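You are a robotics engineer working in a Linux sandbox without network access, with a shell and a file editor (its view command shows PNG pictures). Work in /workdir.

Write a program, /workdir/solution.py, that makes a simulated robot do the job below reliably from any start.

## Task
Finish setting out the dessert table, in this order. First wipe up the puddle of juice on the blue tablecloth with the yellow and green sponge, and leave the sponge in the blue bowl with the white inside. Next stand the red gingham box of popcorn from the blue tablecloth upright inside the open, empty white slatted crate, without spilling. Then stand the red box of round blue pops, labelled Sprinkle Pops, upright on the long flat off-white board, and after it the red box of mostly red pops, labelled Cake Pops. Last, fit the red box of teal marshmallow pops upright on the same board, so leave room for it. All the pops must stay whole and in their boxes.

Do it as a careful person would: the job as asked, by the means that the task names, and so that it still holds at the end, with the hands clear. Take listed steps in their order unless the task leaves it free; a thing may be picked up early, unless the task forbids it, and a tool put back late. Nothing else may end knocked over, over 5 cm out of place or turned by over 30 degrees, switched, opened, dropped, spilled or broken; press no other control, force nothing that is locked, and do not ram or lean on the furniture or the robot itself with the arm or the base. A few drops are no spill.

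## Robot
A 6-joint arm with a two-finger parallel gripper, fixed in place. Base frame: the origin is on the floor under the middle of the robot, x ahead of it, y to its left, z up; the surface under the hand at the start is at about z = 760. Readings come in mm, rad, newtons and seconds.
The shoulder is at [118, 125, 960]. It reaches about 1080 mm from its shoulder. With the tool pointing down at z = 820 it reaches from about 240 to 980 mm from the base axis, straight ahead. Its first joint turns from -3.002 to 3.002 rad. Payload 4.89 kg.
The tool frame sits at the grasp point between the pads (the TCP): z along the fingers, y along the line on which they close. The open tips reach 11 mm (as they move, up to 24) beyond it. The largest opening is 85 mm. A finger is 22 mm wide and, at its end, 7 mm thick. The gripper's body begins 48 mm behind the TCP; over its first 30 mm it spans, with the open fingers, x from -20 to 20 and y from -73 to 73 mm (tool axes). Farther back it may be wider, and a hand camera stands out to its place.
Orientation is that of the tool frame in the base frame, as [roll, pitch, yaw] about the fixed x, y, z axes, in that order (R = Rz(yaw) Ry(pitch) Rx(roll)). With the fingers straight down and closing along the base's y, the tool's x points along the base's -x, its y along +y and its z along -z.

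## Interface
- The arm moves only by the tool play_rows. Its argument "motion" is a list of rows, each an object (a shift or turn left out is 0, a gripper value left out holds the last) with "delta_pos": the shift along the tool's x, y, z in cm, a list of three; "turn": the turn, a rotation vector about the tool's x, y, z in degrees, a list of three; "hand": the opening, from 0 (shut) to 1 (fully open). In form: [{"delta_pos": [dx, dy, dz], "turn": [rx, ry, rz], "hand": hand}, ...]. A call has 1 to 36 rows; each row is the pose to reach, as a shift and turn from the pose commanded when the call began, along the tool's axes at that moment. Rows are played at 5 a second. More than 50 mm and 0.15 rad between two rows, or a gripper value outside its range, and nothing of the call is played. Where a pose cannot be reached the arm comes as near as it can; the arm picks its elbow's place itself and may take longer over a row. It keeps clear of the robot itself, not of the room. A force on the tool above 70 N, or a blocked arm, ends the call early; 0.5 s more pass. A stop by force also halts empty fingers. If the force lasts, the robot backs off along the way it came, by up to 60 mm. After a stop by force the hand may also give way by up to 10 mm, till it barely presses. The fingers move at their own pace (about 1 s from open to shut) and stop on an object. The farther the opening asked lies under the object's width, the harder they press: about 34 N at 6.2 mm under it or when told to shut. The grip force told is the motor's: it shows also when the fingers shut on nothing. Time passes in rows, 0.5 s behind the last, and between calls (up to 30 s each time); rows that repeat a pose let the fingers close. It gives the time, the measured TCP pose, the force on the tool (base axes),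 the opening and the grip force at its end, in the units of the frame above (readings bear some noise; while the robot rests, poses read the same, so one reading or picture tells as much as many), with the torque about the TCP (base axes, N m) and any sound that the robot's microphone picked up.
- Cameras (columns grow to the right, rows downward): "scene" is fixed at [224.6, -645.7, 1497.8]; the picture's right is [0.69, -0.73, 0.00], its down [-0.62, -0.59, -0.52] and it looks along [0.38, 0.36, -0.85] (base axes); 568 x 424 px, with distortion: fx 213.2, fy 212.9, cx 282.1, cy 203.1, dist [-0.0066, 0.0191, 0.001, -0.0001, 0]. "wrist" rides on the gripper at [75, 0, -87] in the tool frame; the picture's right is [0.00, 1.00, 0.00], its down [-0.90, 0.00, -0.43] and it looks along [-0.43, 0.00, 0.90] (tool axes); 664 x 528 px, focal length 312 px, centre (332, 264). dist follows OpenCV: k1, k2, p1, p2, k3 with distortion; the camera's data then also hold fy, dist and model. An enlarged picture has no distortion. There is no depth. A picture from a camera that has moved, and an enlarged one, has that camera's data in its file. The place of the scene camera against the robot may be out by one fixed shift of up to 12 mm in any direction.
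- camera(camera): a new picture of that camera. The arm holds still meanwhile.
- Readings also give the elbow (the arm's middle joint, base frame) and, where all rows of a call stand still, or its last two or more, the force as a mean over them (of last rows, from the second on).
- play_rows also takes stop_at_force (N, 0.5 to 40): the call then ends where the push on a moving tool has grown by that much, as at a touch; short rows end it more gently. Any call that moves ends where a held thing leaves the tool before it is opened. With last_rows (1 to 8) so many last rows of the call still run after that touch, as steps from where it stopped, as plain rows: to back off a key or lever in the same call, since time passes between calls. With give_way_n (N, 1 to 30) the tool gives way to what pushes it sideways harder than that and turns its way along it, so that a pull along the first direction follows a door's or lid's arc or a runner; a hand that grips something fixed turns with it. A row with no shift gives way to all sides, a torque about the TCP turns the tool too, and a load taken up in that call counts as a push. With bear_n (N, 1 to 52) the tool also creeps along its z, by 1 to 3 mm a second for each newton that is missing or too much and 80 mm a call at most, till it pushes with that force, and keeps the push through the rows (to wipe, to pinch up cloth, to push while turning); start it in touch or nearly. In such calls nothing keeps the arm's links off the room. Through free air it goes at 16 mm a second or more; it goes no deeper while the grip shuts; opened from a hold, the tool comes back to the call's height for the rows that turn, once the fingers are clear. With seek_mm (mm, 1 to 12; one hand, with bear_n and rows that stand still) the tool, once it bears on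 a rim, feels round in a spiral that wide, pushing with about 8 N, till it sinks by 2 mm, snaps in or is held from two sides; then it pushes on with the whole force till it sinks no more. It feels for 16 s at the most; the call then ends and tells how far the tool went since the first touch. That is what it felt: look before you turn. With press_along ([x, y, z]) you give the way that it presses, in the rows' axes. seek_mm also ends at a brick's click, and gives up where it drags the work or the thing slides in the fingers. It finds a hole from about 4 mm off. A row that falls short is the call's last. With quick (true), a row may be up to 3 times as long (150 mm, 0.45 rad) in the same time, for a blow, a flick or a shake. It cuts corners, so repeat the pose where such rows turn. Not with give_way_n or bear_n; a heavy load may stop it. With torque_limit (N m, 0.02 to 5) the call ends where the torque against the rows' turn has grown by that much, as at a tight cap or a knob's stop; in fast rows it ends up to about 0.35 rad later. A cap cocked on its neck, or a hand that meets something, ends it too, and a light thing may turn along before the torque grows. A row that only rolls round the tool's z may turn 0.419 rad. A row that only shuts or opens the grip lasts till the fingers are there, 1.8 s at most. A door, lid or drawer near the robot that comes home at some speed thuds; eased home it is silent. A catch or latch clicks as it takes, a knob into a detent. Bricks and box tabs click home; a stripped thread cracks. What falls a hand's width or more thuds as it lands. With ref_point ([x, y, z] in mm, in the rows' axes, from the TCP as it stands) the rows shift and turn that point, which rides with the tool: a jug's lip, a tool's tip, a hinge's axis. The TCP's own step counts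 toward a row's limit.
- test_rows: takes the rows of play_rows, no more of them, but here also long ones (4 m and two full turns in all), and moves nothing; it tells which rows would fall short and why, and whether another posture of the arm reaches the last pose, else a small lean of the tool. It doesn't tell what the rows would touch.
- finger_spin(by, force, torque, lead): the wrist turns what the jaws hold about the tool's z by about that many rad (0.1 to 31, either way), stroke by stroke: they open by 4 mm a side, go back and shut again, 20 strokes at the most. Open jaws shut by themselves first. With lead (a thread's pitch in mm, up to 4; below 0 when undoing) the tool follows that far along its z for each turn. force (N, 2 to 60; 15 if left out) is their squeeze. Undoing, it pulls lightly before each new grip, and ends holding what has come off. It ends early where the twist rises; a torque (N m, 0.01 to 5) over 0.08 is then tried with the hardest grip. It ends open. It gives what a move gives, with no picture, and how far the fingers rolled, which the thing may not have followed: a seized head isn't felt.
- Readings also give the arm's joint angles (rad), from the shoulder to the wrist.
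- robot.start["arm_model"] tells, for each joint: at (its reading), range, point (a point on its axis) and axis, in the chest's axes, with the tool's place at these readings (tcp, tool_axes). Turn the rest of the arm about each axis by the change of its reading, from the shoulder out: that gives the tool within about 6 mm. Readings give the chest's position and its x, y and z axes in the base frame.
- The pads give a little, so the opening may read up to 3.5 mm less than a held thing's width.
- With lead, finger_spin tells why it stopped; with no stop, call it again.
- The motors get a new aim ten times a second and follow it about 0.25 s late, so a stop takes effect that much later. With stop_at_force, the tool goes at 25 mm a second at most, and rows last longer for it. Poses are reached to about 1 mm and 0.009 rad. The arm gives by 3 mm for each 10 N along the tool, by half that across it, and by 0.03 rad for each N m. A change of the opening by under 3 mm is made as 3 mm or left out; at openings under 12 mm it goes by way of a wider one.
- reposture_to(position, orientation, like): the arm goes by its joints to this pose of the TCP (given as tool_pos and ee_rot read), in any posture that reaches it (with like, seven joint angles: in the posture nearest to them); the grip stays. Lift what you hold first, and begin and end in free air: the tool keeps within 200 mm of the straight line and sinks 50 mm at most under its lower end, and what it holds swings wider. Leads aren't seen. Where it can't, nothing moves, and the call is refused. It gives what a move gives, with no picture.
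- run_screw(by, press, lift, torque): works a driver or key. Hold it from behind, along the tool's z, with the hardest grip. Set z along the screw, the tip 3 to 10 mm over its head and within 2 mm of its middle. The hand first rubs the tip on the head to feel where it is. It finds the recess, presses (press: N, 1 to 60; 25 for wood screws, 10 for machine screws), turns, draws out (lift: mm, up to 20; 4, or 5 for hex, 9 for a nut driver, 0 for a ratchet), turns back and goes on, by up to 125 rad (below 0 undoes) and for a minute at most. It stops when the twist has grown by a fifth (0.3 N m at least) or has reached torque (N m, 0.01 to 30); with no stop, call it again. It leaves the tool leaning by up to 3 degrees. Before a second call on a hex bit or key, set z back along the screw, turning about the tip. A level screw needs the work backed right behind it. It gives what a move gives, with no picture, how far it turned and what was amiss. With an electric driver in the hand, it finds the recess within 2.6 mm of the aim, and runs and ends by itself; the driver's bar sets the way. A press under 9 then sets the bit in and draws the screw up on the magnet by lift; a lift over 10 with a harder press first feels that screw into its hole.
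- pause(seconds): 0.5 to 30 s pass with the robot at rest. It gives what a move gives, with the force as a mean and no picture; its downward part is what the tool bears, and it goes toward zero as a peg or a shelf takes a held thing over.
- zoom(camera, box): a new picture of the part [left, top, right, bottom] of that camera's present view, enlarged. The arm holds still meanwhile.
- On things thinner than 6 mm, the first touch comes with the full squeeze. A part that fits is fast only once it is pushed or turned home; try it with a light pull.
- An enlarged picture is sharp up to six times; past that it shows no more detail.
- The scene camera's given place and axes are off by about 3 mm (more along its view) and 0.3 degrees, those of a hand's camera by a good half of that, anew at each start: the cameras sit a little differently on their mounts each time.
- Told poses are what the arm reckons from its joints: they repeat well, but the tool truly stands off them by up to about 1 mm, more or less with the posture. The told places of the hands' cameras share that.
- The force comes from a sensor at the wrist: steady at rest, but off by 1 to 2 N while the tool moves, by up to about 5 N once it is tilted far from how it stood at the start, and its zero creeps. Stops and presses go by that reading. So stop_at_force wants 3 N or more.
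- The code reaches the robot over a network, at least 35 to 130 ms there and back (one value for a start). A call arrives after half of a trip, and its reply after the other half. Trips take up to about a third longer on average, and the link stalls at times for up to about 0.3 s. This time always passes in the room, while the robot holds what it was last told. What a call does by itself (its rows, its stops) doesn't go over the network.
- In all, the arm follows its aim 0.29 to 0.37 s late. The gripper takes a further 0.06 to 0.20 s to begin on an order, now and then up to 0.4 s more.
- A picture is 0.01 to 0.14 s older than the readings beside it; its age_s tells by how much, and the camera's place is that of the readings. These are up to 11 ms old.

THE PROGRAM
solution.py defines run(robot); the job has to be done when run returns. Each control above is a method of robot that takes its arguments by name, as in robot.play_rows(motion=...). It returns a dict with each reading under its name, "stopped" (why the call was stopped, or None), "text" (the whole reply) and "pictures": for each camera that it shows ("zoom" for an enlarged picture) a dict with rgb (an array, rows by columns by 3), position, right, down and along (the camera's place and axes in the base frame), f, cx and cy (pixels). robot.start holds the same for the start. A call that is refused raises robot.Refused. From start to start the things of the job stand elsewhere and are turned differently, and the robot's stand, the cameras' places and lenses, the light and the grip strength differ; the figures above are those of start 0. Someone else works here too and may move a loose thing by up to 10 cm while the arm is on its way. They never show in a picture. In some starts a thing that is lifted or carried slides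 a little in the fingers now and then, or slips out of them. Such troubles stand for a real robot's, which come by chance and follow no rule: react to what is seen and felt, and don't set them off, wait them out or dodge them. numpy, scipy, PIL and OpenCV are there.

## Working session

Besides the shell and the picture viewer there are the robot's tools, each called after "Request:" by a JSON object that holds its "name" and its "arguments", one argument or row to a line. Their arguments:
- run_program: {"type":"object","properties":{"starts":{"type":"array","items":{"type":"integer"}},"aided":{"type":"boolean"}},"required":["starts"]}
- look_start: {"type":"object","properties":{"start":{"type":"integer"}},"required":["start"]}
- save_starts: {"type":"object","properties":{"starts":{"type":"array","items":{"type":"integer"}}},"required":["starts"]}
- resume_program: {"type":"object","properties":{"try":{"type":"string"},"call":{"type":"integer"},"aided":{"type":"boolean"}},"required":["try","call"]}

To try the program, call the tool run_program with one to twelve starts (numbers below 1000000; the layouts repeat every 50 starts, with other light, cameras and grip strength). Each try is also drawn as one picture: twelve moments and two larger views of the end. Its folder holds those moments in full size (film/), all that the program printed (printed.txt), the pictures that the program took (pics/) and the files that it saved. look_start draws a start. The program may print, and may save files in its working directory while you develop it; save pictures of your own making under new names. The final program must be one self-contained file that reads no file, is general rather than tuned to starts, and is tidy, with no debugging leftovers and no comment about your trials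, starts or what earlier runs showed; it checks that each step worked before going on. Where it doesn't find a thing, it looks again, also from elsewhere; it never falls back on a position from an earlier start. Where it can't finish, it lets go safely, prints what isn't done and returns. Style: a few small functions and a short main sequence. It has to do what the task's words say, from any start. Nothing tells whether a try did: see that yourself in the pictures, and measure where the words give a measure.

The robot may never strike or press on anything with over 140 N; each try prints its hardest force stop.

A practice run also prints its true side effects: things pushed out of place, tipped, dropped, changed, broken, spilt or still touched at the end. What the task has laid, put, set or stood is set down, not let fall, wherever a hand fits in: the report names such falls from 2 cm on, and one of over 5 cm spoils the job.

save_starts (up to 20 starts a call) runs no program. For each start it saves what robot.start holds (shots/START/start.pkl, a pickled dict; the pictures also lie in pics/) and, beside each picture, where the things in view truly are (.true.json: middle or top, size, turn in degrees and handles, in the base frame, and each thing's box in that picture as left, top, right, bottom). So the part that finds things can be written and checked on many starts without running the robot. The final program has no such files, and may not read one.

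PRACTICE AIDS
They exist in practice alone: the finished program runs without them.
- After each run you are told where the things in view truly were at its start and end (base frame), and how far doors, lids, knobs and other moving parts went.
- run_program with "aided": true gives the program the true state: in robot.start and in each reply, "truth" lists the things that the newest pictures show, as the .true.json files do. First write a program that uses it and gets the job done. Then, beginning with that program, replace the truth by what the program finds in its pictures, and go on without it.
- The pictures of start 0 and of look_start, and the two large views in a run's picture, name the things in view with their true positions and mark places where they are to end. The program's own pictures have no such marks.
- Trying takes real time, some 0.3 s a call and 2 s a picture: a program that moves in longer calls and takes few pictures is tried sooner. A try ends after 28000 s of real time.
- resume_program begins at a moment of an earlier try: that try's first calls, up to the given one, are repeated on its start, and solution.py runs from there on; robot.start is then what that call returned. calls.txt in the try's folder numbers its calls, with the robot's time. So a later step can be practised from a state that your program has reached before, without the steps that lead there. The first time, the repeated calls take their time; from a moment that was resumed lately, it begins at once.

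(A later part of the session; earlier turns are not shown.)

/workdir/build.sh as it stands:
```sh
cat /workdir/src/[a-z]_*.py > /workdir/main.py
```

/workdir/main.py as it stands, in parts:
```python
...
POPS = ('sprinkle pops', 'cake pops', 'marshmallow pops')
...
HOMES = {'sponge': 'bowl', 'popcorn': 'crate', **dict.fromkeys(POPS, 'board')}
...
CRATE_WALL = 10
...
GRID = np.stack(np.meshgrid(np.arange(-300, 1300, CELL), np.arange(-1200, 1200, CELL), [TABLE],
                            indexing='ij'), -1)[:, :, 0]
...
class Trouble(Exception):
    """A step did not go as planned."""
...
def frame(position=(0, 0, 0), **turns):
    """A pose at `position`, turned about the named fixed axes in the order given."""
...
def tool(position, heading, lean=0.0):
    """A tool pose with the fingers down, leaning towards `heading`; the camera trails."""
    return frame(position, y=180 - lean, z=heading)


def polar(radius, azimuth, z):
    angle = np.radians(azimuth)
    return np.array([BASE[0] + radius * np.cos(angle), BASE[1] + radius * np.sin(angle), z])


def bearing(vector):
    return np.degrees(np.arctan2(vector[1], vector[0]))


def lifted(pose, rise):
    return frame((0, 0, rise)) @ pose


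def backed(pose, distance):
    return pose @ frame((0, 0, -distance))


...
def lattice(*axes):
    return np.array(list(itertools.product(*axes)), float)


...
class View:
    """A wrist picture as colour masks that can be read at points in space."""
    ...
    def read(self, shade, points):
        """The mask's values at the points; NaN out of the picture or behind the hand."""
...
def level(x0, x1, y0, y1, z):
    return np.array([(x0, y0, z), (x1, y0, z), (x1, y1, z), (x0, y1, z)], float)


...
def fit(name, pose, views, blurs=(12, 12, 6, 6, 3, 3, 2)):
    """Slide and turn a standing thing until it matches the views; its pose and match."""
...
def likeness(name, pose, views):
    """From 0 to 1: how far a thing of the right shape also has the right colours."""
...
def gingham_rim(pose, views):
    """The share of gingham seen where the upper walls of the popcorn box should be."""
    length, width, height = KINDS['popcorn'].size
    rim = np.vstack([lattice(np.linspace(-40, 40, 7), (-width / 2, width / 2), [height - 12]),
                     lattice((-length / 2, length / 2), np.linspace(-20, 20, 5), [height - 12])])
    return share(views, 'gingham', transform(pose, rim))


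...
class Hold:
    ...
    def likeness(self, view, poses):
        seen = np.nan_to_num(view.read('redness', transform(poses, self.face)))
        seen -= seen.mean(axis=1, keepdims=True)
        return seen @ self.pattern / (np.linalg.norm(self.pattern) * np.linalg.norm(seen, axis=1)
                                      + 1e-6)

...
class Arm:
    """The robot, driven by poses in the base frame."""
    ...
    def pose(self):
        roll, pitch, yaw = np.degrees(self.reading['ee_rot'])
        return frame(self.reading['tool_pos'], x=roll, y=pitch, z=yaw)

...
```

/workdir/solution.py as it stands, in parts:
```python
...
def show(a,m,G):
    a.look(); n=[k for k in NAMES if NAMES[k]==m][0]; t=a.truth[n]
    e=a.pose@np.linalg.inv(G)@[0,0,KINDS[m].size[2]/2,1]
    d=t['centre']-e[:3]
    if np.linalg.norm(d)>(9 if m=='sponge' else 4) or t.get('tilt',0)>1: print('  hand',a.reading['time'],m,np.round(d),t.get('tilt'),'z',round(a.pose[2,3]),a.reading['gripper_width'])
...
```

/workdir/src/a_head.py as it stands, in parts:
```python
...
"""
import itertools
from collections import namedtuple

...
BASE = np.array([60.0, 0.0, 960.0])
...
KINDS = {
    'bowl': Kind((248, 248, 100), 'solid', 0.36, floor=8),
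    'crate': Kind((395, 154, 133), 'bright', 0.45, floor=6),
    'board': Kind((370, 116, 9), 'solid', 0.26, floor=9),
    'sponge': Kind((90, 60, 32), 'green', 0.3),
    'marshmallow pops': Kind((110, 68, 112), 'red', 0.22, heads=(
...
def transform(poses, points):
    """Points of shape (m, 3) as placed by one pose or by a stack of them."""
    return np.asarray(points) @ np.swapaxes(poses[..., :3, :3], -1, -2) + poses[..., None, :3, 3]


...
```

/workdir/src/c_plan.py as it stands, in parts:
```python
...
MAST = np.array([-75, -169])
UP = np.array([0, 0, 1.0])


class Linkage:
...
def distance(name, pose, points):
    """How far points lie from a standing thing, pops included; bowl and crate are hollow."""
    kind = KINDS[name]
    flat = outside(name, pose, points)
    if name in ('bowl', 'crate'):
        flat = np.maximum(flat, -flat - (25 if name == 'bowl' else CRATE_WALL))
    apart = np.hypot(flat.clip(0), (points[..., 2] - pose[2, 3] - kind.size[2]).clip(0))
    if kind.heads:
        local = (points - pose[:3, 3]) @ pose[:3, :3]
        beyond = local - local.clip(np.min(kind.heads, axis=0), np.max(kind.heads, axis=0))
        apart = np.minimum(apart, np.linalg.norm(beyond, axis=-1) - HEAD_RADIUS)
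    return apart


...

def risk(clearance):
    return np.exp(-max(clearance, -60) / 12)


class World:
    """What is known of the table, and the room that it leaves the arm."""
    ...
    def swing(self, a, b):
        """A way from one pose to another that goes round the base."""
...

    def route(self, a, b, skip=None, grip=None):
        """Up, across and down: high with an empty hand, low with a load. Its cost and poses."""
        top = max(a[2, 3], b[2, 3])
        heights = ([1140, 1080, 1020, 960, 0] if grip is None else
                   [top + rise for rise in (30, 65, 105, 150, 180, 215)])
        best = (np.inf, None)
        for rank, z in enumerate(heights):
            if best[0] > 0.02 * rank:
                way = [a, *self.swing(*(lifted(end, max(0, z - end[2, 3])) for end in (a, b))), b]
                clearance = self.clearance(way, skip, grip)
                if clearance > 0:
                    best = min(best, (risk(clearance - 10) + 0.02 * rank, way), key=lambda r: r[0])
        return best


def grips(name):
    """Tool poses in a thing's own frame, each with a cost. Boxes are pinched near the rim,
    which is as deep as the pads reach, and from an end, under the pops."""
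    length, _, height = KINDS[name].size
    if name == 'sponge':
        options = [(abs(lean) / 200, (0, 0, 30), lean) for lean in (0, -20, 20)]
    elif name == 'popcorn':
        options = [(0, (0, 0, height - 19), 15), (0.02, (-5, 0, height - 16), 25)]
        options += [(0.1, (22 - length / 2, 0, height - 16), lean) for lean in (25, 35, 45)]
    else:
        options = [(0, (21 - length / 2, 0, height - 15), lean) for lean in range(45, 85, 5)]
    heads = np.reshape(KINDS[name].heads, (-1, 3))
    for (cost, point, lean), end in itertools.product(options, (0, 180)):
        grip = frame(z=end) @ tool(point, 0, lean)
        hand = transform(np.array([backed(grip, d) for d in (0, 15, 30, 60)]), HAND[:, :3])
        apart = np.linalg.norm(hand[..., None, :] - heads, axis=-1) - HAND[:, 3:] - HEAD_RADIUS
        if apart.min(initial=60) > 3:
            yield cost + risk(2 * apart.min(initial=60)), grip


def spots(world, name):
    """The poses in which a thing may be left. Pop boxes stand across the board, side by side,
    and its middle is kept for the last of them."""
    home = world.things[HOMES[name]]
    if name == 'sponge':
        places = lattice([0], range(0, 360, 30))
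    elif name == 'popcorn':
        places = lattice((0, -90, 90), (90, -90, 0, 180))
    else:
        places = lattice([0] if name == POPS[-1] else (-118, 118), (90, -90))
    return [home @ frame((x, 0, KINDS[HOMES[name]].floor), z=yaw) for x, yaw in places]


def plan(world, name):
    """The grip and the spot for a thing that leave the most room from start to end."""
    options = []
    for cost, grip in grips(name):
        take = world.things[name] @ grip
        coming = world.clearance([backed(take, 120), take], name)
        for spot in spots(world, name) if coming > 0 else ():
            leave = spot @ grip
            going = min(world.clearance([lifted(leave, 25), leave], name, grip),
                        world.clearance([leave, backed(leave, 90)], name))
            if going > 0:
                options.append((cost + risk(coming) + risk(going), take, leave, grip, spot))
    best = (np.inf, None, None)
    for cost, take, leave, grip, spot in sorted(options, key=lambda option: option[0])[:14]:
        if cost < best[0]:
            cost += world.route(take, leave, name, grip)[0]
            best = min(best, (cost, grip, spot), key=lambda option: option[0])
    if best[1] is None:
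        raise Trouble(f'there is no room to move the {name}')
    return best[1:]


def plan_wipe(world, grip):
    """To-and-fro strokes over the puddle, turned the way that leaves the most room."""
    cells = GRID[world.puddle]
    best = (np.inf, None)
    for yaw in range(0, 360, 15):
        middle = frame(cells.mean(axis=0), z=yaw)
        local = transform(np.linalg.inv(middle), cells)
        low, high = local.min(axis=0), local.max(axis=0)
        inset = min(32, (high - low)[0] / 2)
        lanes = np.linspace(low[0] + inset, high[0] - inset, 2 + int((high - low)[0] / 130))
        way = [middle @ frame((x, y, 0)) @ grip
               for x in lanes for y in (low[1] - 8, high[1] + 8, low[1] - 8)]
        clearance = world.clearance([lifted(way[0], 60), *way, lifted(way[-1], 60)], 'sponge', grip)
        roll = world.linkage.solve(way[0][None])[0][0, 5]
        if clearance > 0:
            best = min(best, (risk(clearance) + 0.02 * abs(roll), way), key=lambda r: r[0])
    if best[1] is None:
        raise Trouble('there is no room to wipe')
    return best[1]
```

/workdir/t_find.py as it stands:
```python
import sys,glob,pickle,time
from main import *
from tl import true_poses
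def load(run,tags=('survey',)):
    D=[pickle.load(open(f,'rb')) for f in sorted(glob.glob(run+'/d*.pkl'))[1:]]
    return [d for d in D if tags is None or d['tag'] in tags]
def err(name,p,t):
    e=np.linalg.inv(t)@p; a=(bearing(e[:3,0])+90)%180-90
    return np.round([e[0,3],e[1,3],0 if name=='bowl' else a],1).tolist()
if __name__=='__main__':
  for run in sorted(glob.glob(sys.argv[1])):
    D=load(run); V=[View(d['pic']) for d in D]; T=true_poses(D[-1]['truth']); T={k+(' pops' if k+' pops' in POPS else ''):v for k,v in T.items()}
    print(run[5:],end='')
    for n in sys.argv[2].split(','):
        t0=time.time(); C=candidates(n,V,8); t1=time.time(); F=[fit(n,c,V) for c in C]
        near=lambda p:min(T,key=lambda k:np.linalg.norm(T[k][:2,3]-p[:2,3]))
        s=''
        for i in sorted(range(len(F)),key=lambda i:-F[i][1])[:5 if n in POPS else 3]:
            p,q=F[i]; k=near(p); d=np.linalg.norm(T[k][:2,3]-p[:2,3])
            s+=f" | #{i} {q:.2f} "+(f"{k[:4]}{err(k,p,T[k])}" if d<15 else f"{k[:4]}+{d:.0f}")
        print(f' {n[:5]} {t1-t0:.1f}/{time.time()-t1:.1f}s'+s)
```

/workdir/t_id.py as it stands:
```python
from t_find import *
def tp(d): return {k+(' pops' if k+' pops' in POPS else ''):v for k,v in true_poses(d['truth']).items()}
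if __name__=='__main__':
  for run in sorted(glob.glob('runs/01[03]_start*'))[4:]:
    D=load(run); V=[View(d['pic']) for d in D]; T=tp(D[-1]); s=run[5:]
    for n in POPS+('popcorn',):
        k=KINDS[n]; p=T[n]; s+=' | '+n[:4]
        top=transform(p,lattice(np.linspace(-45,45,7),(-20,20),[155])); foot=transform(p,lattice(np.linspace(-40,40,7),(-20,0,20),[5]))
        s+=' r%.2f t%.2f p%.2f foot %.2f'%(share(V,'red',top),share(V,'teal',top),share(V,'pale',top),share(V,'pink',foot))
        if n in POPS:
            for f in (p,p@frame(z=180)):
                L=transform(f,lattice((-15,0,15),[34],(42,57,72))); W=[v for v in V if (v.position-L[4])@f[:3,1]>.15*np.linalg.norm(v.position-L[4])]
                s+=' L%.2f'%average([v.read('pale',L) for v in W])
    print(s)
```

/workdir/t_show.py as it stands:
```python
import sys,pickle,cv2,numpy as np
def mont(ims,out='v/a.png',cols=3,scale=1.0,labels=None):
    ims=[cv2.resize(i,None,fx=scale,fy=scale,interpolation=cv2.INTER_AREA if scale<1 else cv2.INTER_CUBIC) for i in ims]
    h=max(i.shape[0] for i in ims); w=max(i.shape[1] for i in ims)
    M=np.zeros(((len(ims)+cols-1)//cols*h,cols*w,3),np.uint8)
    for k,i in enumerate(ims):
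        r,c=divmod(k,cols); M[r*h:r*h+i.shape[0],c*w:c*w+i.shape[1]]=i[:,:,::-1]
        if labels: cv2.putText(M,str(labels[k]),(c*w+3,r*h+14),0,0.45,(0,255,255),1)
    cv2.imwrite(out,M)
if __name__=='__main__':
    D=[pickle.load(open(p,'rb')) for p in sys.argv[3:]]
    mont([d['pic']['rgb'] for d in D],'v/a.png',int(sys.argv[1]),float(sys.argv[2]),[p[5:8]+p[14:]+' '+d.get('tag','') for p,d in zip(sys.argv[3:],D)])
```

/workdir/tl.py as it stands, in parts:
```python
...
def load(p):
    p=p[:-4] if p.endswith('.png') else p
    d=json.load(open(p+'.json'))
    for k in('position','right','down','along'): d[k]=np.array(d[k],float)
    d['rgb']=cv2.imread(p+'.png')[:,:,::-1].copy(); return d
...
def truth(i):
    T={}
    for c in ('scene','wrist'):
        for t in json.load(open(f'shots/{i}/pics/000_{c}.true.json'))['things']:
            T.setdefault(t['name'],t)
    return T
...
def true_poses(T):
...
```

```bash
cd /workdir; python - <<'E'
p='src/c_plan.py'; s=open(p).read()
old=s[s.index("    def route(self"):s.index("def grips(name)")]
new='''    def route(self, a, b, skip=None, grip=None):
        """Up, across and down, backing out first if need be: high with an empty hand, low with
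        a load. Its cost and its poses."""
        top = max(a[2, 3], b[2, 3])
        heights = ([1140, 1080, 1020, 960, 0] if grip is None else
                   [top + rise for rise in (30, 65, 105, 150, 180, 215)])
        least = min(0, self.clearance([a], skip, grip) - 2)
        best = (np.inf, None)
        for rank, (out, z) in enumerate(itertools.product((a, backed(lifted(a, 10), 110)), heights)):
            if best[0] > 0.02 * rank:
                ends = [lifted(end, max(0, z - end[2, 3])) for end in (out, b)]
                way = ([a] if out is a else [a, out]) + self.swing(*ends) + [b]
                clearance = self.clearance(way, skip, grip)
                if clearance > least:
                    best = min(best, (risk(clearance - 10) + 0.02 * rank, way), key=first)
        return best

    def access(self, hand, name):
        """The room that the open hand has on its way to or from a thing."""
        clear = backed(hand, STANDOFF)
        return min(self.clearance([hand, clear], name), self.clearance([clear, lifted(clear, 100)]))


'''
s=s.replace(old,new)
s=s.replace("options = [(abs(lean) / 200, (0, 0, 30), lean) for lean in (0, -20, 20)]",
"options = [(abs(lean) / 200 + abs(x) / 150, (x, 0, 30), lean)\n                   for lean in range(-40, 50, 10) for x in (0, -18, 18)]")
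old=s[s.index("def plan(world"):s.index("def plan_wipe")]
new='''def plan(world, name):
    """The grip and the spot for a thing that leave the most room from start to end."""
    takes = []
    for cost, grip in grips(name):
        room = world.access(world.things[name] @ grip, name)
        takes += [(cost + risk(room), grip)] if room > 0 else []
    options = []
    for (cost, grip), spot in itertools.product(sorted(takes, key=first)[:10], spots(world, name)):
        leave = spot @ grip
        room = min(world.access(leave, name), world.clearance([leave], name, grip))
        options += [(cost + risk(room), grip, spot)] if room > 0 else []
    best = (np.inf, None, None)
    for cost, grip, spot in sorted(options, key=first)[:20]:
        if cost < best[0]:
            cost += world.route(world.things[name] @ grip, spot @ grip, name, grip)[0]
            best = min(best, (cost, grip, spot), key=first)
    if best[1] is None:
        raise Trouble(f'there is no room to move the {name}')
    return best[1:]


'''
s=s.replace(old,new).replace("key=lambda r: r[0]","key=first")
s=s.replace('''def risk(clearance):''','''def first(option):
    return option[0]


def risk(clearance):''')
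s=s.replace("UP = np.array([0, 0, 1.0])\n","UP = np.array([0, 0, 1.0])\nSTANDOFF = 120\n")
open(p,'w').write(s)
E
sh build.sh
cat > t_all.py <<'E'
from t_id import *
from tl import truth
from scipy import ndimage as ndi
np.set_printoptions(precision=1,suppress=True,linewidth=200)
ST=np.load('static.npy')
def world_of(i):
    w=World(pickle.load(open(f'shots/{i}/start.pkl','rb')))
    w.things={k+(' pops' if k+' pops' in POPS else ''):v for k,v in true_poses(truth(i)).items()}
    B=w.things['board']; L=(GRID-B[:3,3])@B[:3,:3]
    w.to_clutter=ndi.map_coordinates(ST,[(958.8-L[...,1]-250)/3,(L[...,0]+227.7+900)/3],order=1,cval=500)
    if 'bowl' not in w.things: w.things['bowl']=frame(polar(700,12 if i!=18 else 57,760))
    return w
if __name__=='__main__':
  for i in map(int,sys.argv[1:]):
    w=world_of(i); s=str(i); t0=time.time(); at=tool(polar(790,-73,1200),117,-28)
    for n in HOMES:
        try: grip,spot=plan(w,n)
        except Trouble as e: s+=' | FAIL '+n; w.things.pop(n); continue
        take=w.things[n]@grip; leave=spot@grip; c,way=w.route(take,leave,n,grip); loc=np.linalg.inv(w.things[HOMES[n]])@spot
        c0=w.route(at,backed(take,120))[1]
        s+=' | %s L%.0f x%.0f @%.0f c %s %.0f %.0f %.0f'%(n[:2],np.degrees(np.arctan2(-grip[2,0],-grip[2,2])),grip[0,3],loc[0,3],'NONE' if c0 is None else round(w.clearance(c0)),w.access(take,n),w.clearance(way,n,grip),w.access(leave,n))
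        w.things[n]=spot; at=backed(leave,120)
    print(s,'%.0fs'%(time.time()-t0),flush=True)
E
python t_all.py $(seq 0 24) > v/p0.txt & python t_all.py $(seq 25 49) > v/p1.txt; wait; cat v/p0.txt v/p1.txt | cut -c1-200
```

```text
0 | sp L0 x0 @0 c 29 41 22 22 | po L45 x-31 @90 c 43 20 14 29 | FAIL sprinkle pops | FAIL cake pops | FAIL marshmallow pops 7s
1 | sp L0 x0 @0 c 32 26 22 22 | po L45 x31 @-0 c 65 32 14 29 | FAIL sprinkle pops | FAIL cake pops | FAIL marshmallow pops 6s
2 | sp L0 x0 @0 c 37 41 22 22 | po L25 x5 @-90 c 64 41 14 46 | FAIL sprinkle pops | FAIL cake pops | FAIL marshmallow pops 6s
3 | sp L0 x0 @0 c 38 57 22 22 | po L25 x-5 @-90 c 65 50 14 46 | FAIL sprinkle pops | FAIL cake pops | FAIL marshmallow pops 7s
4 | sp L0 x0 @0 c 38 31 22 22 | po L35 x31 @-90 c 65 78 14 30 | FAIL sprinkle pops | FAIL cake pops | FAIL marshmallow pops 6s
5 | sp L0 x0 @-0 c 32 56 22 22 | po L25 x-5 @-90 c 35 29 14 46 | FAIL sprinkle pops | FAIL cake pops | FAIL marshmallow pops 7s
6 | sp L-10 x0 @0 c 35 28 23 23 | po L35 x-31 @-0 c 6 6 8 30 | FAIL sprinkle pops | FAIL cake pops | FAIL marshmallow pops 4s
7 | sp L0 x0 @0 c 32 55 22 22 | po L35 x-31 @-0 c 65 58 14 30 | FAIL sprinkle pops | FAIL cake pops | FAIL marshmallow pops 6s
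8 | sp L0 x0 @0 c 31 46 22 22 | po L35 x31 @-0 c 56 44 14 30 | FAIL sprinkle pops | FAIL cake pops | FAIL marshmallow pops 6s
9 | sp L0 x18 @0 c 18 6 6 21 | po L25 x-5 @-90 c 52 46 14 46 | FAIL sprinkle pops | FAIL cake pops | FAIL marshmallow pops 5s
10 | sp L-10 x0 @0 c 38 55 23 23 | po L25 x5 @-90 c 59 78 14 46 | FAIL sprinkle pops | FAIL cake pops | FAIL marshmallow pops 6s
11 | sp L0 x0 @0 c 38 51 22 22 | po L25 x5 @-90 c 65 42 14 46 | FAIL sprinkle pops | FAIL cake pops | FAIL marshmallow pops 7s
12 | sp L0 x0 @0 c 37 63 22 22 | po L35 x-31 @-0 c 65 60 14 30 | FAIL sprinkle pops | FAIL cake pops | FAIL marshmallow pops 5s
13 | sp L0 x0 @0 c 38 50 22 22 | po L25 x-5 @-90 c 65 48 14 46 | FAIL sprinkle pops | FAIL cake pops | FAIL marshmallow pops 6s
14 | sp L0 x0 @-0 c 38 38 22 22 | po L25 x-5 @-90 c 38 22 14 46 | FAIL sprinkle pops | FAIL cake pops | FAIL marshmallow pops 6s
15 | sp L10 x18 @0 c 38 22 2 2 | po L35 x31 @-90 c 47 36 14 30 | FAIL sprinkle pops | FAIL cake pops | FAIL marshmallow pops 5s
16 | sp L0 x0 @0 c 38 45 22 22 | po L25 x-5 @-90 c 57 52 14 46 | FAIL sprinkle pops | FAIL cake pops | FAIL marshmallow pops 7s
17 | sp L0 x0 @0 c 25 55 22 22 | po L25 x5 @-90 c 65 39 14 45 | FAIL sprinkle pops | FAIL cake pops | FAIL marshmallow pops 5s
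18 | sp L-10 x0 @0 c 31 18 18 23 | po L25 x5 @0 c 59 78 14 53 | FAIL sprinkle pops | ca L50 x-34 @-118 c 44 16 13 3 | FAIL marshmallow pops 8s
19 | sp L0 x0 @0 c 28 36 22 22 | po L25 x-5 @-90 c 58 40 14 45 | FAIL sprinkle pops | FAIL cake pops | FAIL marshmallow pops 6s
20 | sp L-10 x0 @0 c 28 26 23 23 | po L35 x31 @-0 c 59 72 14 30 | FAIL sprinkle pops | FAIL cake pops | FAIL marshmallow pops 6s
21 | sp L0 x0 @0 c 29 43 22 22 | po L25 x5 @-90 c 46 41 14 46 | FAIL sprinkle pops | FAIL cake pops | FAIL marshmallow pops 7s
22 | sp L0 x0 @0 c 37 80 22 22 | po L45 x31 @-0 c 61 54 14 29 | FAIL sprinkle pops | FAIL cake pops | FAIL marshmallow pops 6s
23 | sp L0 x0 @-0 c 36 38 22 22 | po L25 x-5 @-90 c 33 35 14 46 | FAIL sprinkle pops | FAIL cake pops | FAIL marshmallow pops 6s
24 | sp L-10 x0 @0 c 35 32 23 23 | po L35 x31 @0 c 38 28 14 30 | FAIL sprinkle pops | FAIL cake pops | FAIL marshmallow pops 8s
25 | sp L0 x18 @-0 c 35 24 18 18 | po L25 x5 @-90 c 62 57 14 46 | FAIL sprinkle pops | FAIL cake pops | FAIL marshmallow pops 5s
26 | sp L0 x0 @0 c 20 35 22 22 | po L45 x31 @-0 c 60 42 14 29 | FAIL sprinkle pops | FAIL cake pops | FAIL marshmallow pops 7s
27 | FAIL sponge | po L35 x31 @-0 c 25 14 14 30 | FAIL sprinkle pops | FAIL cake pops | FAIL marshmallow pops 3s
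28 | sp L10 x18 @0 c 38 24 2 2 | po L25 x5 @-90 c 36 30 14 45 | FAIL sprinkle pops | FAIL cake pops | FAIL marshmallow pops 5s
29 | sp L0 x0 @0 c 37 51 22 22 | po L35 x31 @0 c 35 35 14 30 | FAIL sprinkle pops | FAIL cake pops | FAIL marshmallow pops 7s
30 | sp L0 x0 @0 c 27 44 22 22 | po L35 x31 @-0 c 54 36 14 30 | FAIL sprinkle pops | FAIL cake pops | FAIL marshmallow pops 8s
31 | sp L-10 x0 @0 c 36 50 23 23 | po L25 x-31 @-0 c 59 61 14 30 | FAIL sprinkle pops | FAIL cake pops | FAIL marshmallow pops 7s
32 | sp L0 x0 @0 c 36 50 22 22 | po L25 x-31 @-90 c 57 21 8 30 | FAIL sprinkle pops | FAIL cake pops | FAIL marshmallow pops 6s
33 | sp L0 x0 @0 c 29 42 22 22 | po L25 x-5 @-90 c 37 29 14 45 | FAIL sprinkle pops | FAIL cake pops | FAIL marshmallow pops 6s
34 | FAIL sponge | po L25 x5 @-90 c 32 46 14 46 | FAIL sprinkle pops | FAIL cake pops | FAIL marshmallow pops 3s
35 | sp L0 x0 @0 c 34 33 22 22 | po L25 x-5 @-90 c 39 34 14 46 | FAIL sprinkle pops | FAIL cake pops | FAIL marshmallow pops 8s
36 | sp L0 x0 @0 c 38 59 22 22 | po L25 x-31 @-0 c 50 51 14 30 | FAIL sprinkle pops | FAIL cake pops | FAIL marshmallow pops 6s
37 | sp L-10 x0 @0 c 38 86 23 23 | po L35 x-31 @0 c 59 54 14 30 | FAIL sprinkle pops | FAIL cake pops | FAIL marshmallow pops 6s
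38 | sp L0 x0 @-0 c 38 59 22 22 | po L25 x5 @-90 c 65 54 14 46 | FAIL sprinkle pops | FAIL cake pops | FAIL marshmallow pops 6s
39 | sp L0 x0 @0 c 28 18 18 22 | po L45 x31 @-0 c 65 63 14 29 | FAIL sprinkle pops | FAIL cake pops | FAIL marshmallow pops 7s
40 | sp L0 x0 @0 c 38 53 22 22 | po L25 x-5 @-90 c 65 47 14 46 | FAIL sprinkle pops | FAIL cake pops | FAIL marshmallow pops 6s
41 | sp L-10 x0 @0 c 36 63 23 23 | po L25 x31 @-0 c 59 14 14 30 | FAIL sprinkle pops | FAIL cake pops | FAIL marshmallow pops 5s
42 | sp L-10 x0 @0 c 29 59 23 23 | po L45 x-31 @90 c 59 29 14 29 | FAIL sprinkle pops | FAIL cake pops | FAIL marshmallow pops 7s
43 | sp L0 x0 @0 c 21 23 22 22 | po L25 x5 @-90 c 40 58 14 46 | FAIL sprinkle pops | FAIL cake pops | FAIL marshmallow pops 7s
44 | sp L0 x0 @0 c 33 46 22 22 | po L25 x-5 @-90 c 63 63 14 46 | FAIL sprinkle pops | ca L50 x-34 @-118 c 45 15 12 2 | FAIL marshmallow pops 8s
45 | sp L0 x0 @0 c 36 54 22 22 | po L35 x-31 @-90 c 37 36 14 30 | FAIL sprinkle pops | FAIL cake pops | FAIL marshmallow pops 7s
46 | sp L0 x0 @0 c 36 38 22 22 | po L25 x5 @-90 c 65 40 14 46 | FAIL sprinkle pops | FAIL cake pops | FAIL marshmallow pops 6s
47 | sp L-10 x0 @0 c 37 46 23 23 | po L35 x-31 @90 c 59 50 14 30 | FAIL sprinkle pops | FAIL cake pops | FAIL marshmallow pops 8s
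48 | sp L0 x0 @-0 c 35 49 22 22 | po L25 x-5 @-90 c 21 21 14 46 | FAIL sprinkle pops | FAIL cake pops | FAIL marshmallow pops 8s
49 | sp L-10 x0 @0 c 16 46 23 23 | po L35 x-31 @90 c 19 19 14 30 | FAIL sprinkle pops | FAIL cake pops | FAIL marshmallow pops 8s
```

```bash
cd /workdir; python - <<'E'
p='src/c_plan.py'; s=open(p).read()
old=s[s.index("    def access(self"):s.index("def grips(name)")]
new='''    def access(self, name, pose, grip):
        """The room that the open hand has on its way to or from a thing that stands at a pose."""
        then = copy.copy(self)
        then.things = {**self.things, name: pose}
        clear = backed(pose @ grip, STANDOFF)
        return min(then.clearance([pose @ grip, clear], name),
                   then.clearance([clear, lifted(clear, 100)]))


'''
s=s.replace(old,new)
s=s.replace("world.access(world.things[name] @ grip, name)","world.access(name, world.things[name], grip)")
s=s.replace('''        leave = spot @ grip
        room = min(world.access(leave, name), world.clearance([leave], name, grip))''','''        room = min(world.access(name, spot, grip), world.clearance([spot @ grip], name, grip))''')
open(p,'w').write(s)
p='src/a_head.py'; s=open(p).read()
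s=s.replace("import itertools\n","import copy\nimport itertools\n")
open(p,'w').write(s)
E
sh build.sh; sed -i 's/w.access(take,n)/w.access(n,w.things[n],grip)/; s/w.access(leave,n)/w.access(n,spot,grip)/' t_all.py
cat > t_top.py <<'E'
from t_all import *
from t_show import mont
ims=[]
for i in map(int,sys.argv[1:]):
    w=world_of(i); c=w.things['sponge']; im=np.zeros((500,500,3),np.uint8); inv=np.linalg.inv(c)
    px=lambda p:np.int32(transform(inv,p)[:,:2]*(1,-1)+250)
    for n,p in w.things.items():
        l,wd,_=KINDS[n].size
        if n=='bowl': cv2.circle(im,tuple(map(int,px(p[None,:3,3])[0])),124,(200,200,200)); continue
        cv2.polylines(im,[px(transform(p,level(-l/2,l/2,-wd/2,wd/2,0)))],True,(0,255,0) if n=='sponge' else (255,255,0) if n=='popcorn' else (255,0,0))
        for h in KINDS[n].heads: cv2.circle(im,tuple(map(int,px(transform(p,[h]))[0])),18,(0,255,255))
    cv2.line(im,(250,250),tuple(map(int,px(BASE[None])[0])),(90,90,90)); ims.append(im)
mont(ims,cols=3,labels=sys.argv[1:])
E
python t_top.py 27 34 9 15 28 6
```

```text
(no output)
```

View /workdir/v/a.png

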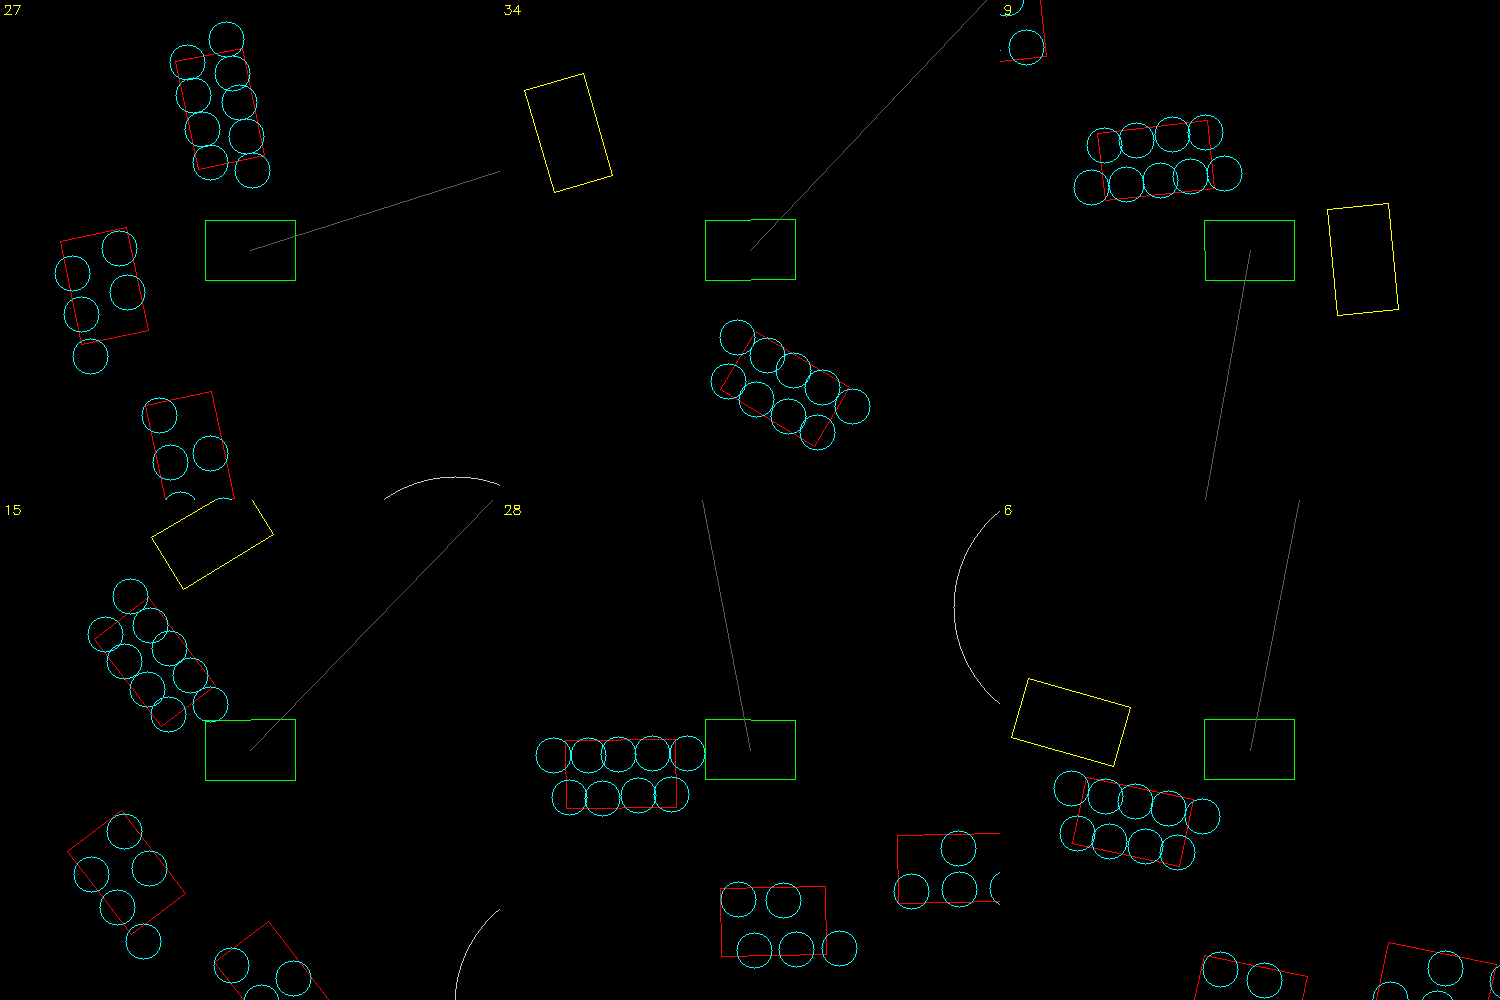

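```bash
cd /workdir; cat > t_sp.py <<'E'
from t_all import *
for i in map(int,sys.argv[2:]):
    w=world_of(i); n=sys.argv[1]; print(i); L=[]
    for c,g in grips(n):
        a=w.access(n,w.things[n],g)
        L.append((a,g))
    for a,g in sorted(L,key=lambda x:-x[0])[:7]:
        b=max(min(w.access(n,s,g),w.clearance([s@g],n,g)) for s in spots(w,n))
        print('  end',round(bearing(g[:3,1])-90),'lean %.0f x %.0f: take %.0f (at %.0f) spot %.0f'%(np.degrees(np.arctan2(-g[2,0],-g[2,2])),g[0,3],a,w.clearance([w.things[n]@g],n),b))
E
python t_sp.py sponge 27 34 9 15 28
```

```text
27
  end -180 lean 40 x 18: take 32 (at 32) spot -12
  end -180 lean 30 x 18: take 29 (at 29) spot -7
  end -180 lean 40 x 0: take 26 (at 26) spot -15
  end -180 lean 40 x -18: take 21 (at 21) spot -15
  end -180 lean 30 x 0: take 20 (at 22) spot -15
  end -180 lean 20 x 18: take 19 (at 25) spot -14
  end 0 lean -30 x 18: take 9 (at 9) spot -8
34
  end 0 lean -40 x 18: take 26 (at 26) spot -12
  end -180 lean 40 x 18: take 26 (at 26) spot -12
  end 0 lean -30 x 18: take 23 (at 23) spot -8
  end -180 lean 30 x 18: take 23 (at 23) spot -7
  end 0 lean 30 x -18: take 20 (at 32) spot -7
  end -180 lean -30 x -18: take 20 (at 32) spot -8
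  end 0 lean -20 x 18: take 19 (at 19) spot -2
9
  end 0 lean 0 x 18: take 6 (at 6) spot 21
  end 0 lean -10 x 0: take -1 (at 6) spot 23
  end 0 lean -10 x -18: take -5 (at 7) spot 24
  end 0 lean 0 x 0: take -7 (at 14) spot 22
  end 0 lean -20 x -18: take -8 (at 6) spot 25
  end 0 lean -10 x 18: take -8 (at -8) spot 14
  end 0 lean -20 x 0: take -10 (at -10) spot 15
15
  end -180 lean 30 x 18: take 41 (at 41) spot -7
  end -180 lean 40 x 18: take 40 (at 40) spot -12
  end 0 lean -40 x 18: take 38 (at 38) spot -12
  end -180 lean 20 x 18: take 33 (at 33) spot -14
  end -180 lean 30 x 0: take 25 (at 25) spot -15
  end 0 lean -40 x 0: take 24 (at 24) spot -8
  end -180 lean 40 x 0: take 24 (at 24) spot -15
28
  end -180 lean 20 x 18: take 40 (at 40) spot -14
  end -180 lean 30 x 0: take 39 (at 39) spot -15
  end -180 lean 30 x 18: take 36 (at 56) spot -7
  end -180 lean 40 x -18: take 34 (at 38) spot -15
  end -180 lean 10 x 18: take 24 (at 24) spot 2
  end 0 lean -30 x 18: take 23 (at 23) spot -8
  end -180 lean 20 x 0: take 23 (at 23) spot -15
```

```bash
cd /workdir; python - <<'E'
p='src/c_plan.py'; s=open(p).read()
s=s.replace('''    if name in ('bowl', 'crate'):
        flat = np.maximum(flat, -flat - (25 if name == 'bowl' else CRATE_WALL))
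    apart = np.hypot(flat.clip(0), (points[..., 2] - pose[2, 3] - kind.size[2]).clip(0))
''','''    above = points[..., 2] - pose[2, 3] - kind.size[2]
    if name in ('bowl', 'crate'):
        flat = np.maximum(flat, -flat - CRATE_WALL + (0.45 * above.clip(max=0) if name == 'bowl' else 0))
    apart = np.hypot(flat.clip(0), above.clip(0))
''')
old=s[s.index("def spots(world"):s.index("def plan(world")]
new='''def spots(world, name):
    """The poses in which a thing may be left, each with a cost. The sponge may go in end first.
    Pop boxes stand across the board, side by side, and its middle is kept for the last."""
    if name == 'sponge':
        places = lattice([0], range(0, 360, 30), (0, -20, 20))
    elif name == 'popcorn':
        places = lattice((0, -90, 90), (90, -90, 0, 180), [0])
    else:
        places = lattice([0] if name == POPS[-1] else (-118, 118), (90, -90), [0])
    home, floor = world.things[HOMES[name]], KINDS[HOMES[name]].floor
    return [(abs(tilt) / 150, home @ frame((x, 0, floor + 0.8 * abs(tilt)), y=tilt, z=yaw))
            for x, yaw, tilt in places]


'''
s=s.replace(old,new)
s=s.replace('''    for (cost, grip), spot in itertools.product(sorted(takes, key=first)[:10], spots(world, name)):
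        room = min(world.access(name, spot, grip), world.clearance([spot @ grip], name, grip))
        options += [(cost + risk(room), grip, spot)] if room > 0 else []
''','''    for cost, grip in sorted(takes, key=first)[:10]:
        for extra, spot in spots(world, name):
            room = min(world.access(name, spot, grip), world.clearance([spot @ grip], name, grip))
            options += [(cost + extra + risk(room), grip, spot)] if room > 0 else []
''')
open(p,'w').write(s)
E
sh build.sh
python - <<'E'
s=open('/workdir/t_all.py').read()
s=s.replace("s+=' | %s L%.0f x%.0f @%.0f c %s %.0f %.0f %.0f'%(","s+='|%s %.0f,%.0f,%.0f c%s %.0f %.0f %.0f'%(").replace("loc[0,3],'NONE'","loc[0,3]+loc[2,0]*60,'NONE'")
open('/workdir/t_all.py','w').write(s)
E
python t_all.py $(seq 0 24) > v/p0.txt & python t_all.py $(seq 25 49) > v/p1.txt; wait; cat v/p0.txt v/p1.txt | python -c "
import sys,re
for l in sys.stdin:
    c=[int(x) for m in re.findall(r' c(-?\d+ -?\d+ -?\d+ -?\d+)',l) for x in m.split()]
    if 'FAIL' in l or 'NONE' in l or min(c)<13 or l.split('|')[0] in '0': print(l,end='')
"
```

```text
0|sp 0,0,0 c29 41 29 29|po 45,-31,90 c43 20 14 29|sp 45,-32,-118 c50 35 22 19|ca 50,-34,118 c44 34 34 45|ma 70,-34,-0 c24 36 17 18 10s
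6|sp -10,0,0 c35 28 28 29|po 35,-31,-0 c6 6 8 30|sp 45,-32,-118 c50 35 15 13|ca 55,-34,118 c43 31 31 41|ma 70,-34,-0 c37 38 17 18 7s
8|sp 0,0,0 c31 46 29 29|po 35,31,-0 c51 44 14 30|sp 45,-32,-118 c50 35 15 12|ca 55,-34,118 c43 33 33 43|ma 70,-34,0 c23 37 17 18 8s
9|sp 0,18,0 c18 6 6 24|po 25,-5,-90 c52 46 14 46|sp 45,-32,-118 c50 35 22 19|ca 50,-34,118 c44 34 34 45|ma 70,-34,-0 c24 36 17 18 8s
20|sp -20,0,0 c27 35 29 29|po 35,31,-0 c59 72 14 30|sp 45,-32,-118 c50 35 15 12|ca 55,-34,118 c43 33 33 43|ma 70,-34,0 c23 37 17 18 9s
26|sp 0,0,0 c20 35 29 29|po 45,31,-0 c60 42 14 29|sp 45,-32,-118 c50 35 15 12|ca 55,-34,118 c43 33 33 43|ma 70,-34,0 c23 37 17 18 10s
27|sp 30,18,21 c38 29 23 24|po 35,31,-0 c37 14 14 30|sp 45,-32,-118 c50 35 15 12|ca 55,-34,118 c43 33 33 43|ma 70,-34,0 c23 37 17 18 8s
30|sp 0,0,0 c27 44 29 29|po 35,31,-0 c61 36 14 30|sp 45,-32,-118 c50 35 15 12|ca 55,-34,118 c43 33 33 43|ma 70,-34,0 c23 37 17 18 10s
31|sp -10,0,0 c36 50 29 29|po 25,-31,-0 c66 61 14 30|sp 45,-32,-118 c50 35 15 12|ca 55,-34,118 c43 33 33 43|ma 70,-34,0 c23 37 17 18 10s
32|sp 0,0,0 c36 50 29 29|po 25,-31,-90 c50 21 8 30|sp 45,-32,-118 c50 35 22 22|ca 50,-34,118 c44 24 24 45|ma 70,-34,-0 c39 34 17 18 9s
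36|sp 0,0,0 c35 59 29 29|po 25,-31,-0 c63 51 14 30|sp 45,-32,-118 c50 35 15 12|ca 55,-34,118 c43 33 33 43|ma 70,-34,0 c23 37 17 18 9s
41|sp 0,0,0 c38 39 29 29|po 25,31,-0 c77 14 14 30|sp 45,-32,-118 c50 35 15 12|ca 55,-34,118 c43 33 33 43|ma 70,-34,0 c23 37 17 18 8s
42|sp 0,0,0 c34 37 29 29|po 45,-31,90 c63 29 14 29|sp 45,-32,-118 c50 35 15 12|ca 55,-34,118 c43 33 33 43|ma 70,-34,0 c23 37 17 18 10s
47|sp 0,0,0 c30 45 29 29|po 35,-31,90 c60 50 14 30|sp 45,-32,-118 c50 35 15 12|ca 55,-34,118 c43 33 33 43|ma 70,-34,0 c23 37 17 18 10s
```

```bash
cd /workdir; cat > dbg.py <<'E'


# ---- development logging
import pickle as _pk, traceback as _tb, time as _t
_F=open('log.txt','w')
def _log(*a): print(*a,file=_F,flush=True)
def _p(p): return '(%.0f %.0f %.0f %.1f)'%(*p[:3,3],bearing(p[:3,0]))
_n=[0]
_look=Arm.look
def look(self):
    r=self.robot.camera(camera='wrist'); _n[0]+=1
    _pk.dump(dict(pic=r['pictures']['wrist'],pose=self.pose,tag='',truth=r.get('truth')),open('d%03d.pkl'%_n[0],'wb'))
    _log('  look',_n[0],'t=%.0f'%r['time'])
    return View(r['pictures']['wrist'])
Arm.look=look
_play=Arm.play
def play(self,poses,opening=None,**o):
    try: return _play(self,poses,opening,**o)
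    finally:
        r=self.reading
        if opening is not None or o or r['stopped']: _log('   play',len(poses),opening,{k:v for k,v in o.items() if k!='press_along'},np.round(r['tool_pos'],1),'F',np.round(r['ft_force'],1),'w',r['gripper_width'],r['gripper_force'],(r['stopped'] or '')[:70])
Arm.play=play
def _wrap(owner,name,show):
    f=owner[name] if isinstance(owner,dict) else getattr(owner,name)
    def g(*a,**k):
        try: r=f(*a,**k)
        except Trouble as e: _log('TROUBLE in',name,e); raise
        _log(name,show(r,*a)); return r
    if isinstance(owner,dict): owner[name]=g
    else: setattr(owner,name,g)
_G=globals()
def _upd(r,w,v):
    _pk.dump((w.things,w.puddle,w.to_clutter),open('w%03d.pkl'%_n[0],'wb'))
    return ' '.join(n[:4]+_p(p) for n,p in w.things.items())+' puddle %d'%(w.puddle.sum()*16)
_wrap(World,'update',_upd)
_wrap(_G,'plan',lambda r,w,n:'%s lean %.0f x %.0f spot %s access %.0f %.0f'%(n,np.degrees(np.arctan2(-r[0][2,0],-r[0][2,2])),r[0][0,3],_p(r[1]),w.access(n,w.things[n],r[0]),w.access(n,r[1],r[0])))
_wrap(_G,'sight',lambda r,a,w,n,c:n+_p(w.things[n])+' close %s %.2f'%(lambda p,q:(_p(p),q))(*fit(n,w.things[n],c)))
_wrap(_G,'confirm',lambda r,w,n,v:n+_p(w.things[n])+' %.2f'%(gingham_rim(w.things[n],[v]) if n=='popcorn' else fit(n,w.things[n],[v])[1]))
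def _fol(r,h,v,hand):
    d=h.planned@np.linalg.inv(h.grip)
    return '%.1f total x%.1f z%.1f tilt %.1f like %.2f'%(r,d[0,3],d[2,3],np.degrees(np.arctan2(d[0,2],d[2,2])),h.likeness(v,(hand@np.linalg.inv(h.grip))[None])[0])
_wrap(Hold,'follow',_fol)
_wrap(_G,'juice',lambda r,*a:r.sum()*16)
for _k in ('travel','set_down','pick','withdraw','wipe'): _wrap(_G,_k,lambda r,a,*b:'done t=%.0f'%a.reading['time'])
E
cat > dev.sh <<'E'
sh /workdir/build.sh; cat /workdir/main.py /workdir/dbg.py > /workdir/solution.py
E
sh dev.sh; python -c "import solution"; rm -f log.txt
```

```text
(no output)
```

Request:
{"name": "run_program", "arguments": {
  "starts": [105]
}}

```text
start 105: the program crashed; ended at 2 s after 2 calls; force stops 0; side effects: sponge was laid on the spill, not wiped over it; picture: runs/014_start105/film.png
truly, at the start (base frame, mm): sponge middle [262.0, -352.0, 776.0]; spare bowl top [648.0, 88.0, 768.0], turned -45.0 degrees; gingham popcorn box middle [108.0, -439.0, 842.0], turned -60.0 degrees; sprinkle pop box middle [651.0, -368.0, 816.0], turned -135.0 degrees; long white board middle [874.0, -482.0, 764.0], turned -135.0 degrees; cake pop box middle [743.0, -205.0, 816.0], turned -135.0 degrees; marshmallow pop box middle [438.0, -368.0, 816.0], turned -135.0 degrees; serving bowl middle [648.0, 88.0, 810.0], turned -45.0 degrees; marshmallow pop middle [460.0, -327.0, 859.0], turned -136.0 degrees; red cake pop middle [736.0, -192.0, 855.0], turned -135.0 degrees; red cake pop middle [765.0, -162.0, 861.0], turned -136.0 degrees; marshmallow pop middle [443.0, -343.0, 864.0], turned -135.0 degrees; blue sprinkle cake pop middle [732.0, -239.0, 863.0], turned -136.0 degrees; red cake pop middle [757.0, -214.0, 864.0], turned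 -135.0 degrees; marshmallow pop middle [471.0, -356.0, 862.0], turned -134.0 degrees; red cake pop middle [782.0, -188.0, 862.0], turned -134.0 degrees
truly, at the end (base frame, mm): sponge middle [262.0, -352.0, 776.0]; spare bowl top [648.0, 88.0, 768.0], turned -45.0 degrees; gingham popcorn box middle [108.0, -439.0, 842.0], turned -60.0 degrees; sprinkle pop box middle [651.0, -368.0, 816.0], turned -135.0 degrees; long white board middle [874.0, -482.0, 764.0], turned -135.0 degrees; cake pop box middle [743.0, -205.0, 816.0], turned -135.0 degrees; marshmallow pop box middle [438.0, -368.0, 816.0], turned -135.0 degrees; marshmallow pop middle [460.0, -327.0, 859.0], turned -136.0 degrees
Traceback (most recent call last):
  File "solution.py", line 967, in run
    survey(arm, world, attempt)
    ~~~~~~^^^^^^^^^^^^^^^^^^^^^
  File "solution.py", line 813, in survey
    world.update(look_over(arm, world, attempt + again))
                 ~~~~~~~~~^^^^^^^^^^^^^^^^^^^^^^^^^^^^^
  File "solution.py", line 795, in look_over
    views = [arm.look()]
             ~~~~~~~~^^
  File "solution.py", line 989, in look
    _log('  look',_n[0],'t=%.0f'%r['time'])
                                 ~^^^^^^^^
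KeyError: 'time'
```

```bash
cd /workdir; sed -i "s/_log('  look',_n\[0\],'t=%.0f'%r\['time'\])/_log('  look',_n[0])/" dbg.py; sh dev.sh
```

```text
(no output)
```

Request:
{"name": "run_program", "arguments": {
  "starts": [105]
}}

```text
start 105: the program ran to its end; ended at 307 s after 139 calls; force stops 0; side effects: none; picture: runs/015_start105/film.png
truly, at the start (base frame, mm): sponge middle [262.0, -352.0, 776.0]; spare bowl top [648.0, 88.0, 768.0], turned -45.0 degrees; gingham popcorn box middle [108.0, -439.0, 842.0], turned -60.0 degrees; sprinkle pop box middle [651.0, -368.0, 816.0], turned -135.0 degrees; long white board middle [874.0, -482.0, 764.0], turned -135.0 degrees; cake pop box middle [743.0, -205.0, 816.0], turned -135.0 degrees; marshmallow pop box middle [438.0, -368.0, 816.0], turned -135.0 degrees; serving bowl middle [648.0, 88.0, 810.0], turned -45.0 degrees; marshmallow pop middle [460.0, -327.0, 859.0], turned -136.0 degrees; red cake pop middle [736.0, -192.0, 855.0], turned -135.0 degrees; red cake pop middle [765.0, -162.0, 861.0], turned -136.0 degrees; marshmallow pop middle [443.0, -343.0, 864.0], turned -135.0 degrees; blue sprinkle cake pop middle [732.0, -239.0, 863.0], turned -136.0 degrees; red cake pop middle [757.0, -214.0, 864.0], turned -135.0 degrees; marshmallow pop middle [471.0, -356.0, 862.0], turned -134.0 degrees; red cake pop middle [782.0, -188.0, 862.0], turned -134.0 degrees
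truly, at the end (base frame, mm): sponge middle [648.0, 83.0, 784.0]; spare bowl top [648.0, 88.0, 768.0], turned -45.0 degrees; sprinkle pop box middle [791.0, -562.0, 825.0], turned 135.0 degrees; long white board middle [874.0, -482.0, 764.0], turned -135.0 degrees; cake pop box middle [958.0, -397.0, 825.0], turned 135.0 degrees; marshmallow pop box middle [876.0, -481.0, 825.0], turned 135.0 degrees; marshmallow pop middle [851.0, -437.0, 873.0], turned 136.0 degrees; marshmallow pop middle [839.0, -466.0, 874.0], turned 135.0 degrees; marshmallow pop middle [868.0, -454.0, 868.0], turned 135.0 degrees; marshmallow pop middle [854.0, -482.0, 877.0], turned 136.0 degrees; blue sprinkle cake pop middle [924.0, -387.0, 872.0], turned 127.0 degrees; marshmallow pop middle [884.0, -470.0, 874.0], turned 135.0 degrees; blue sprinkle cake pop middle [781.0, -532.0, 873.0], turned 137.0 degrees; marshmallow pop middle [870.0, -498.0, 874.0], turned 136.0 degrees; marshmallow pop middle [900.0, -486.0, 873.0], turned 135.0 degrees; red cake pop middle [949.0, -411.0, 873.0], turned 135.0 degrees
truly, parts that move: right medium pinwheel vanes turns from 0 (shut) to 360 (open) degrees: 0 at the start, 0 to 0 on the way, 0 at the end
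The dessert table is set out.
```

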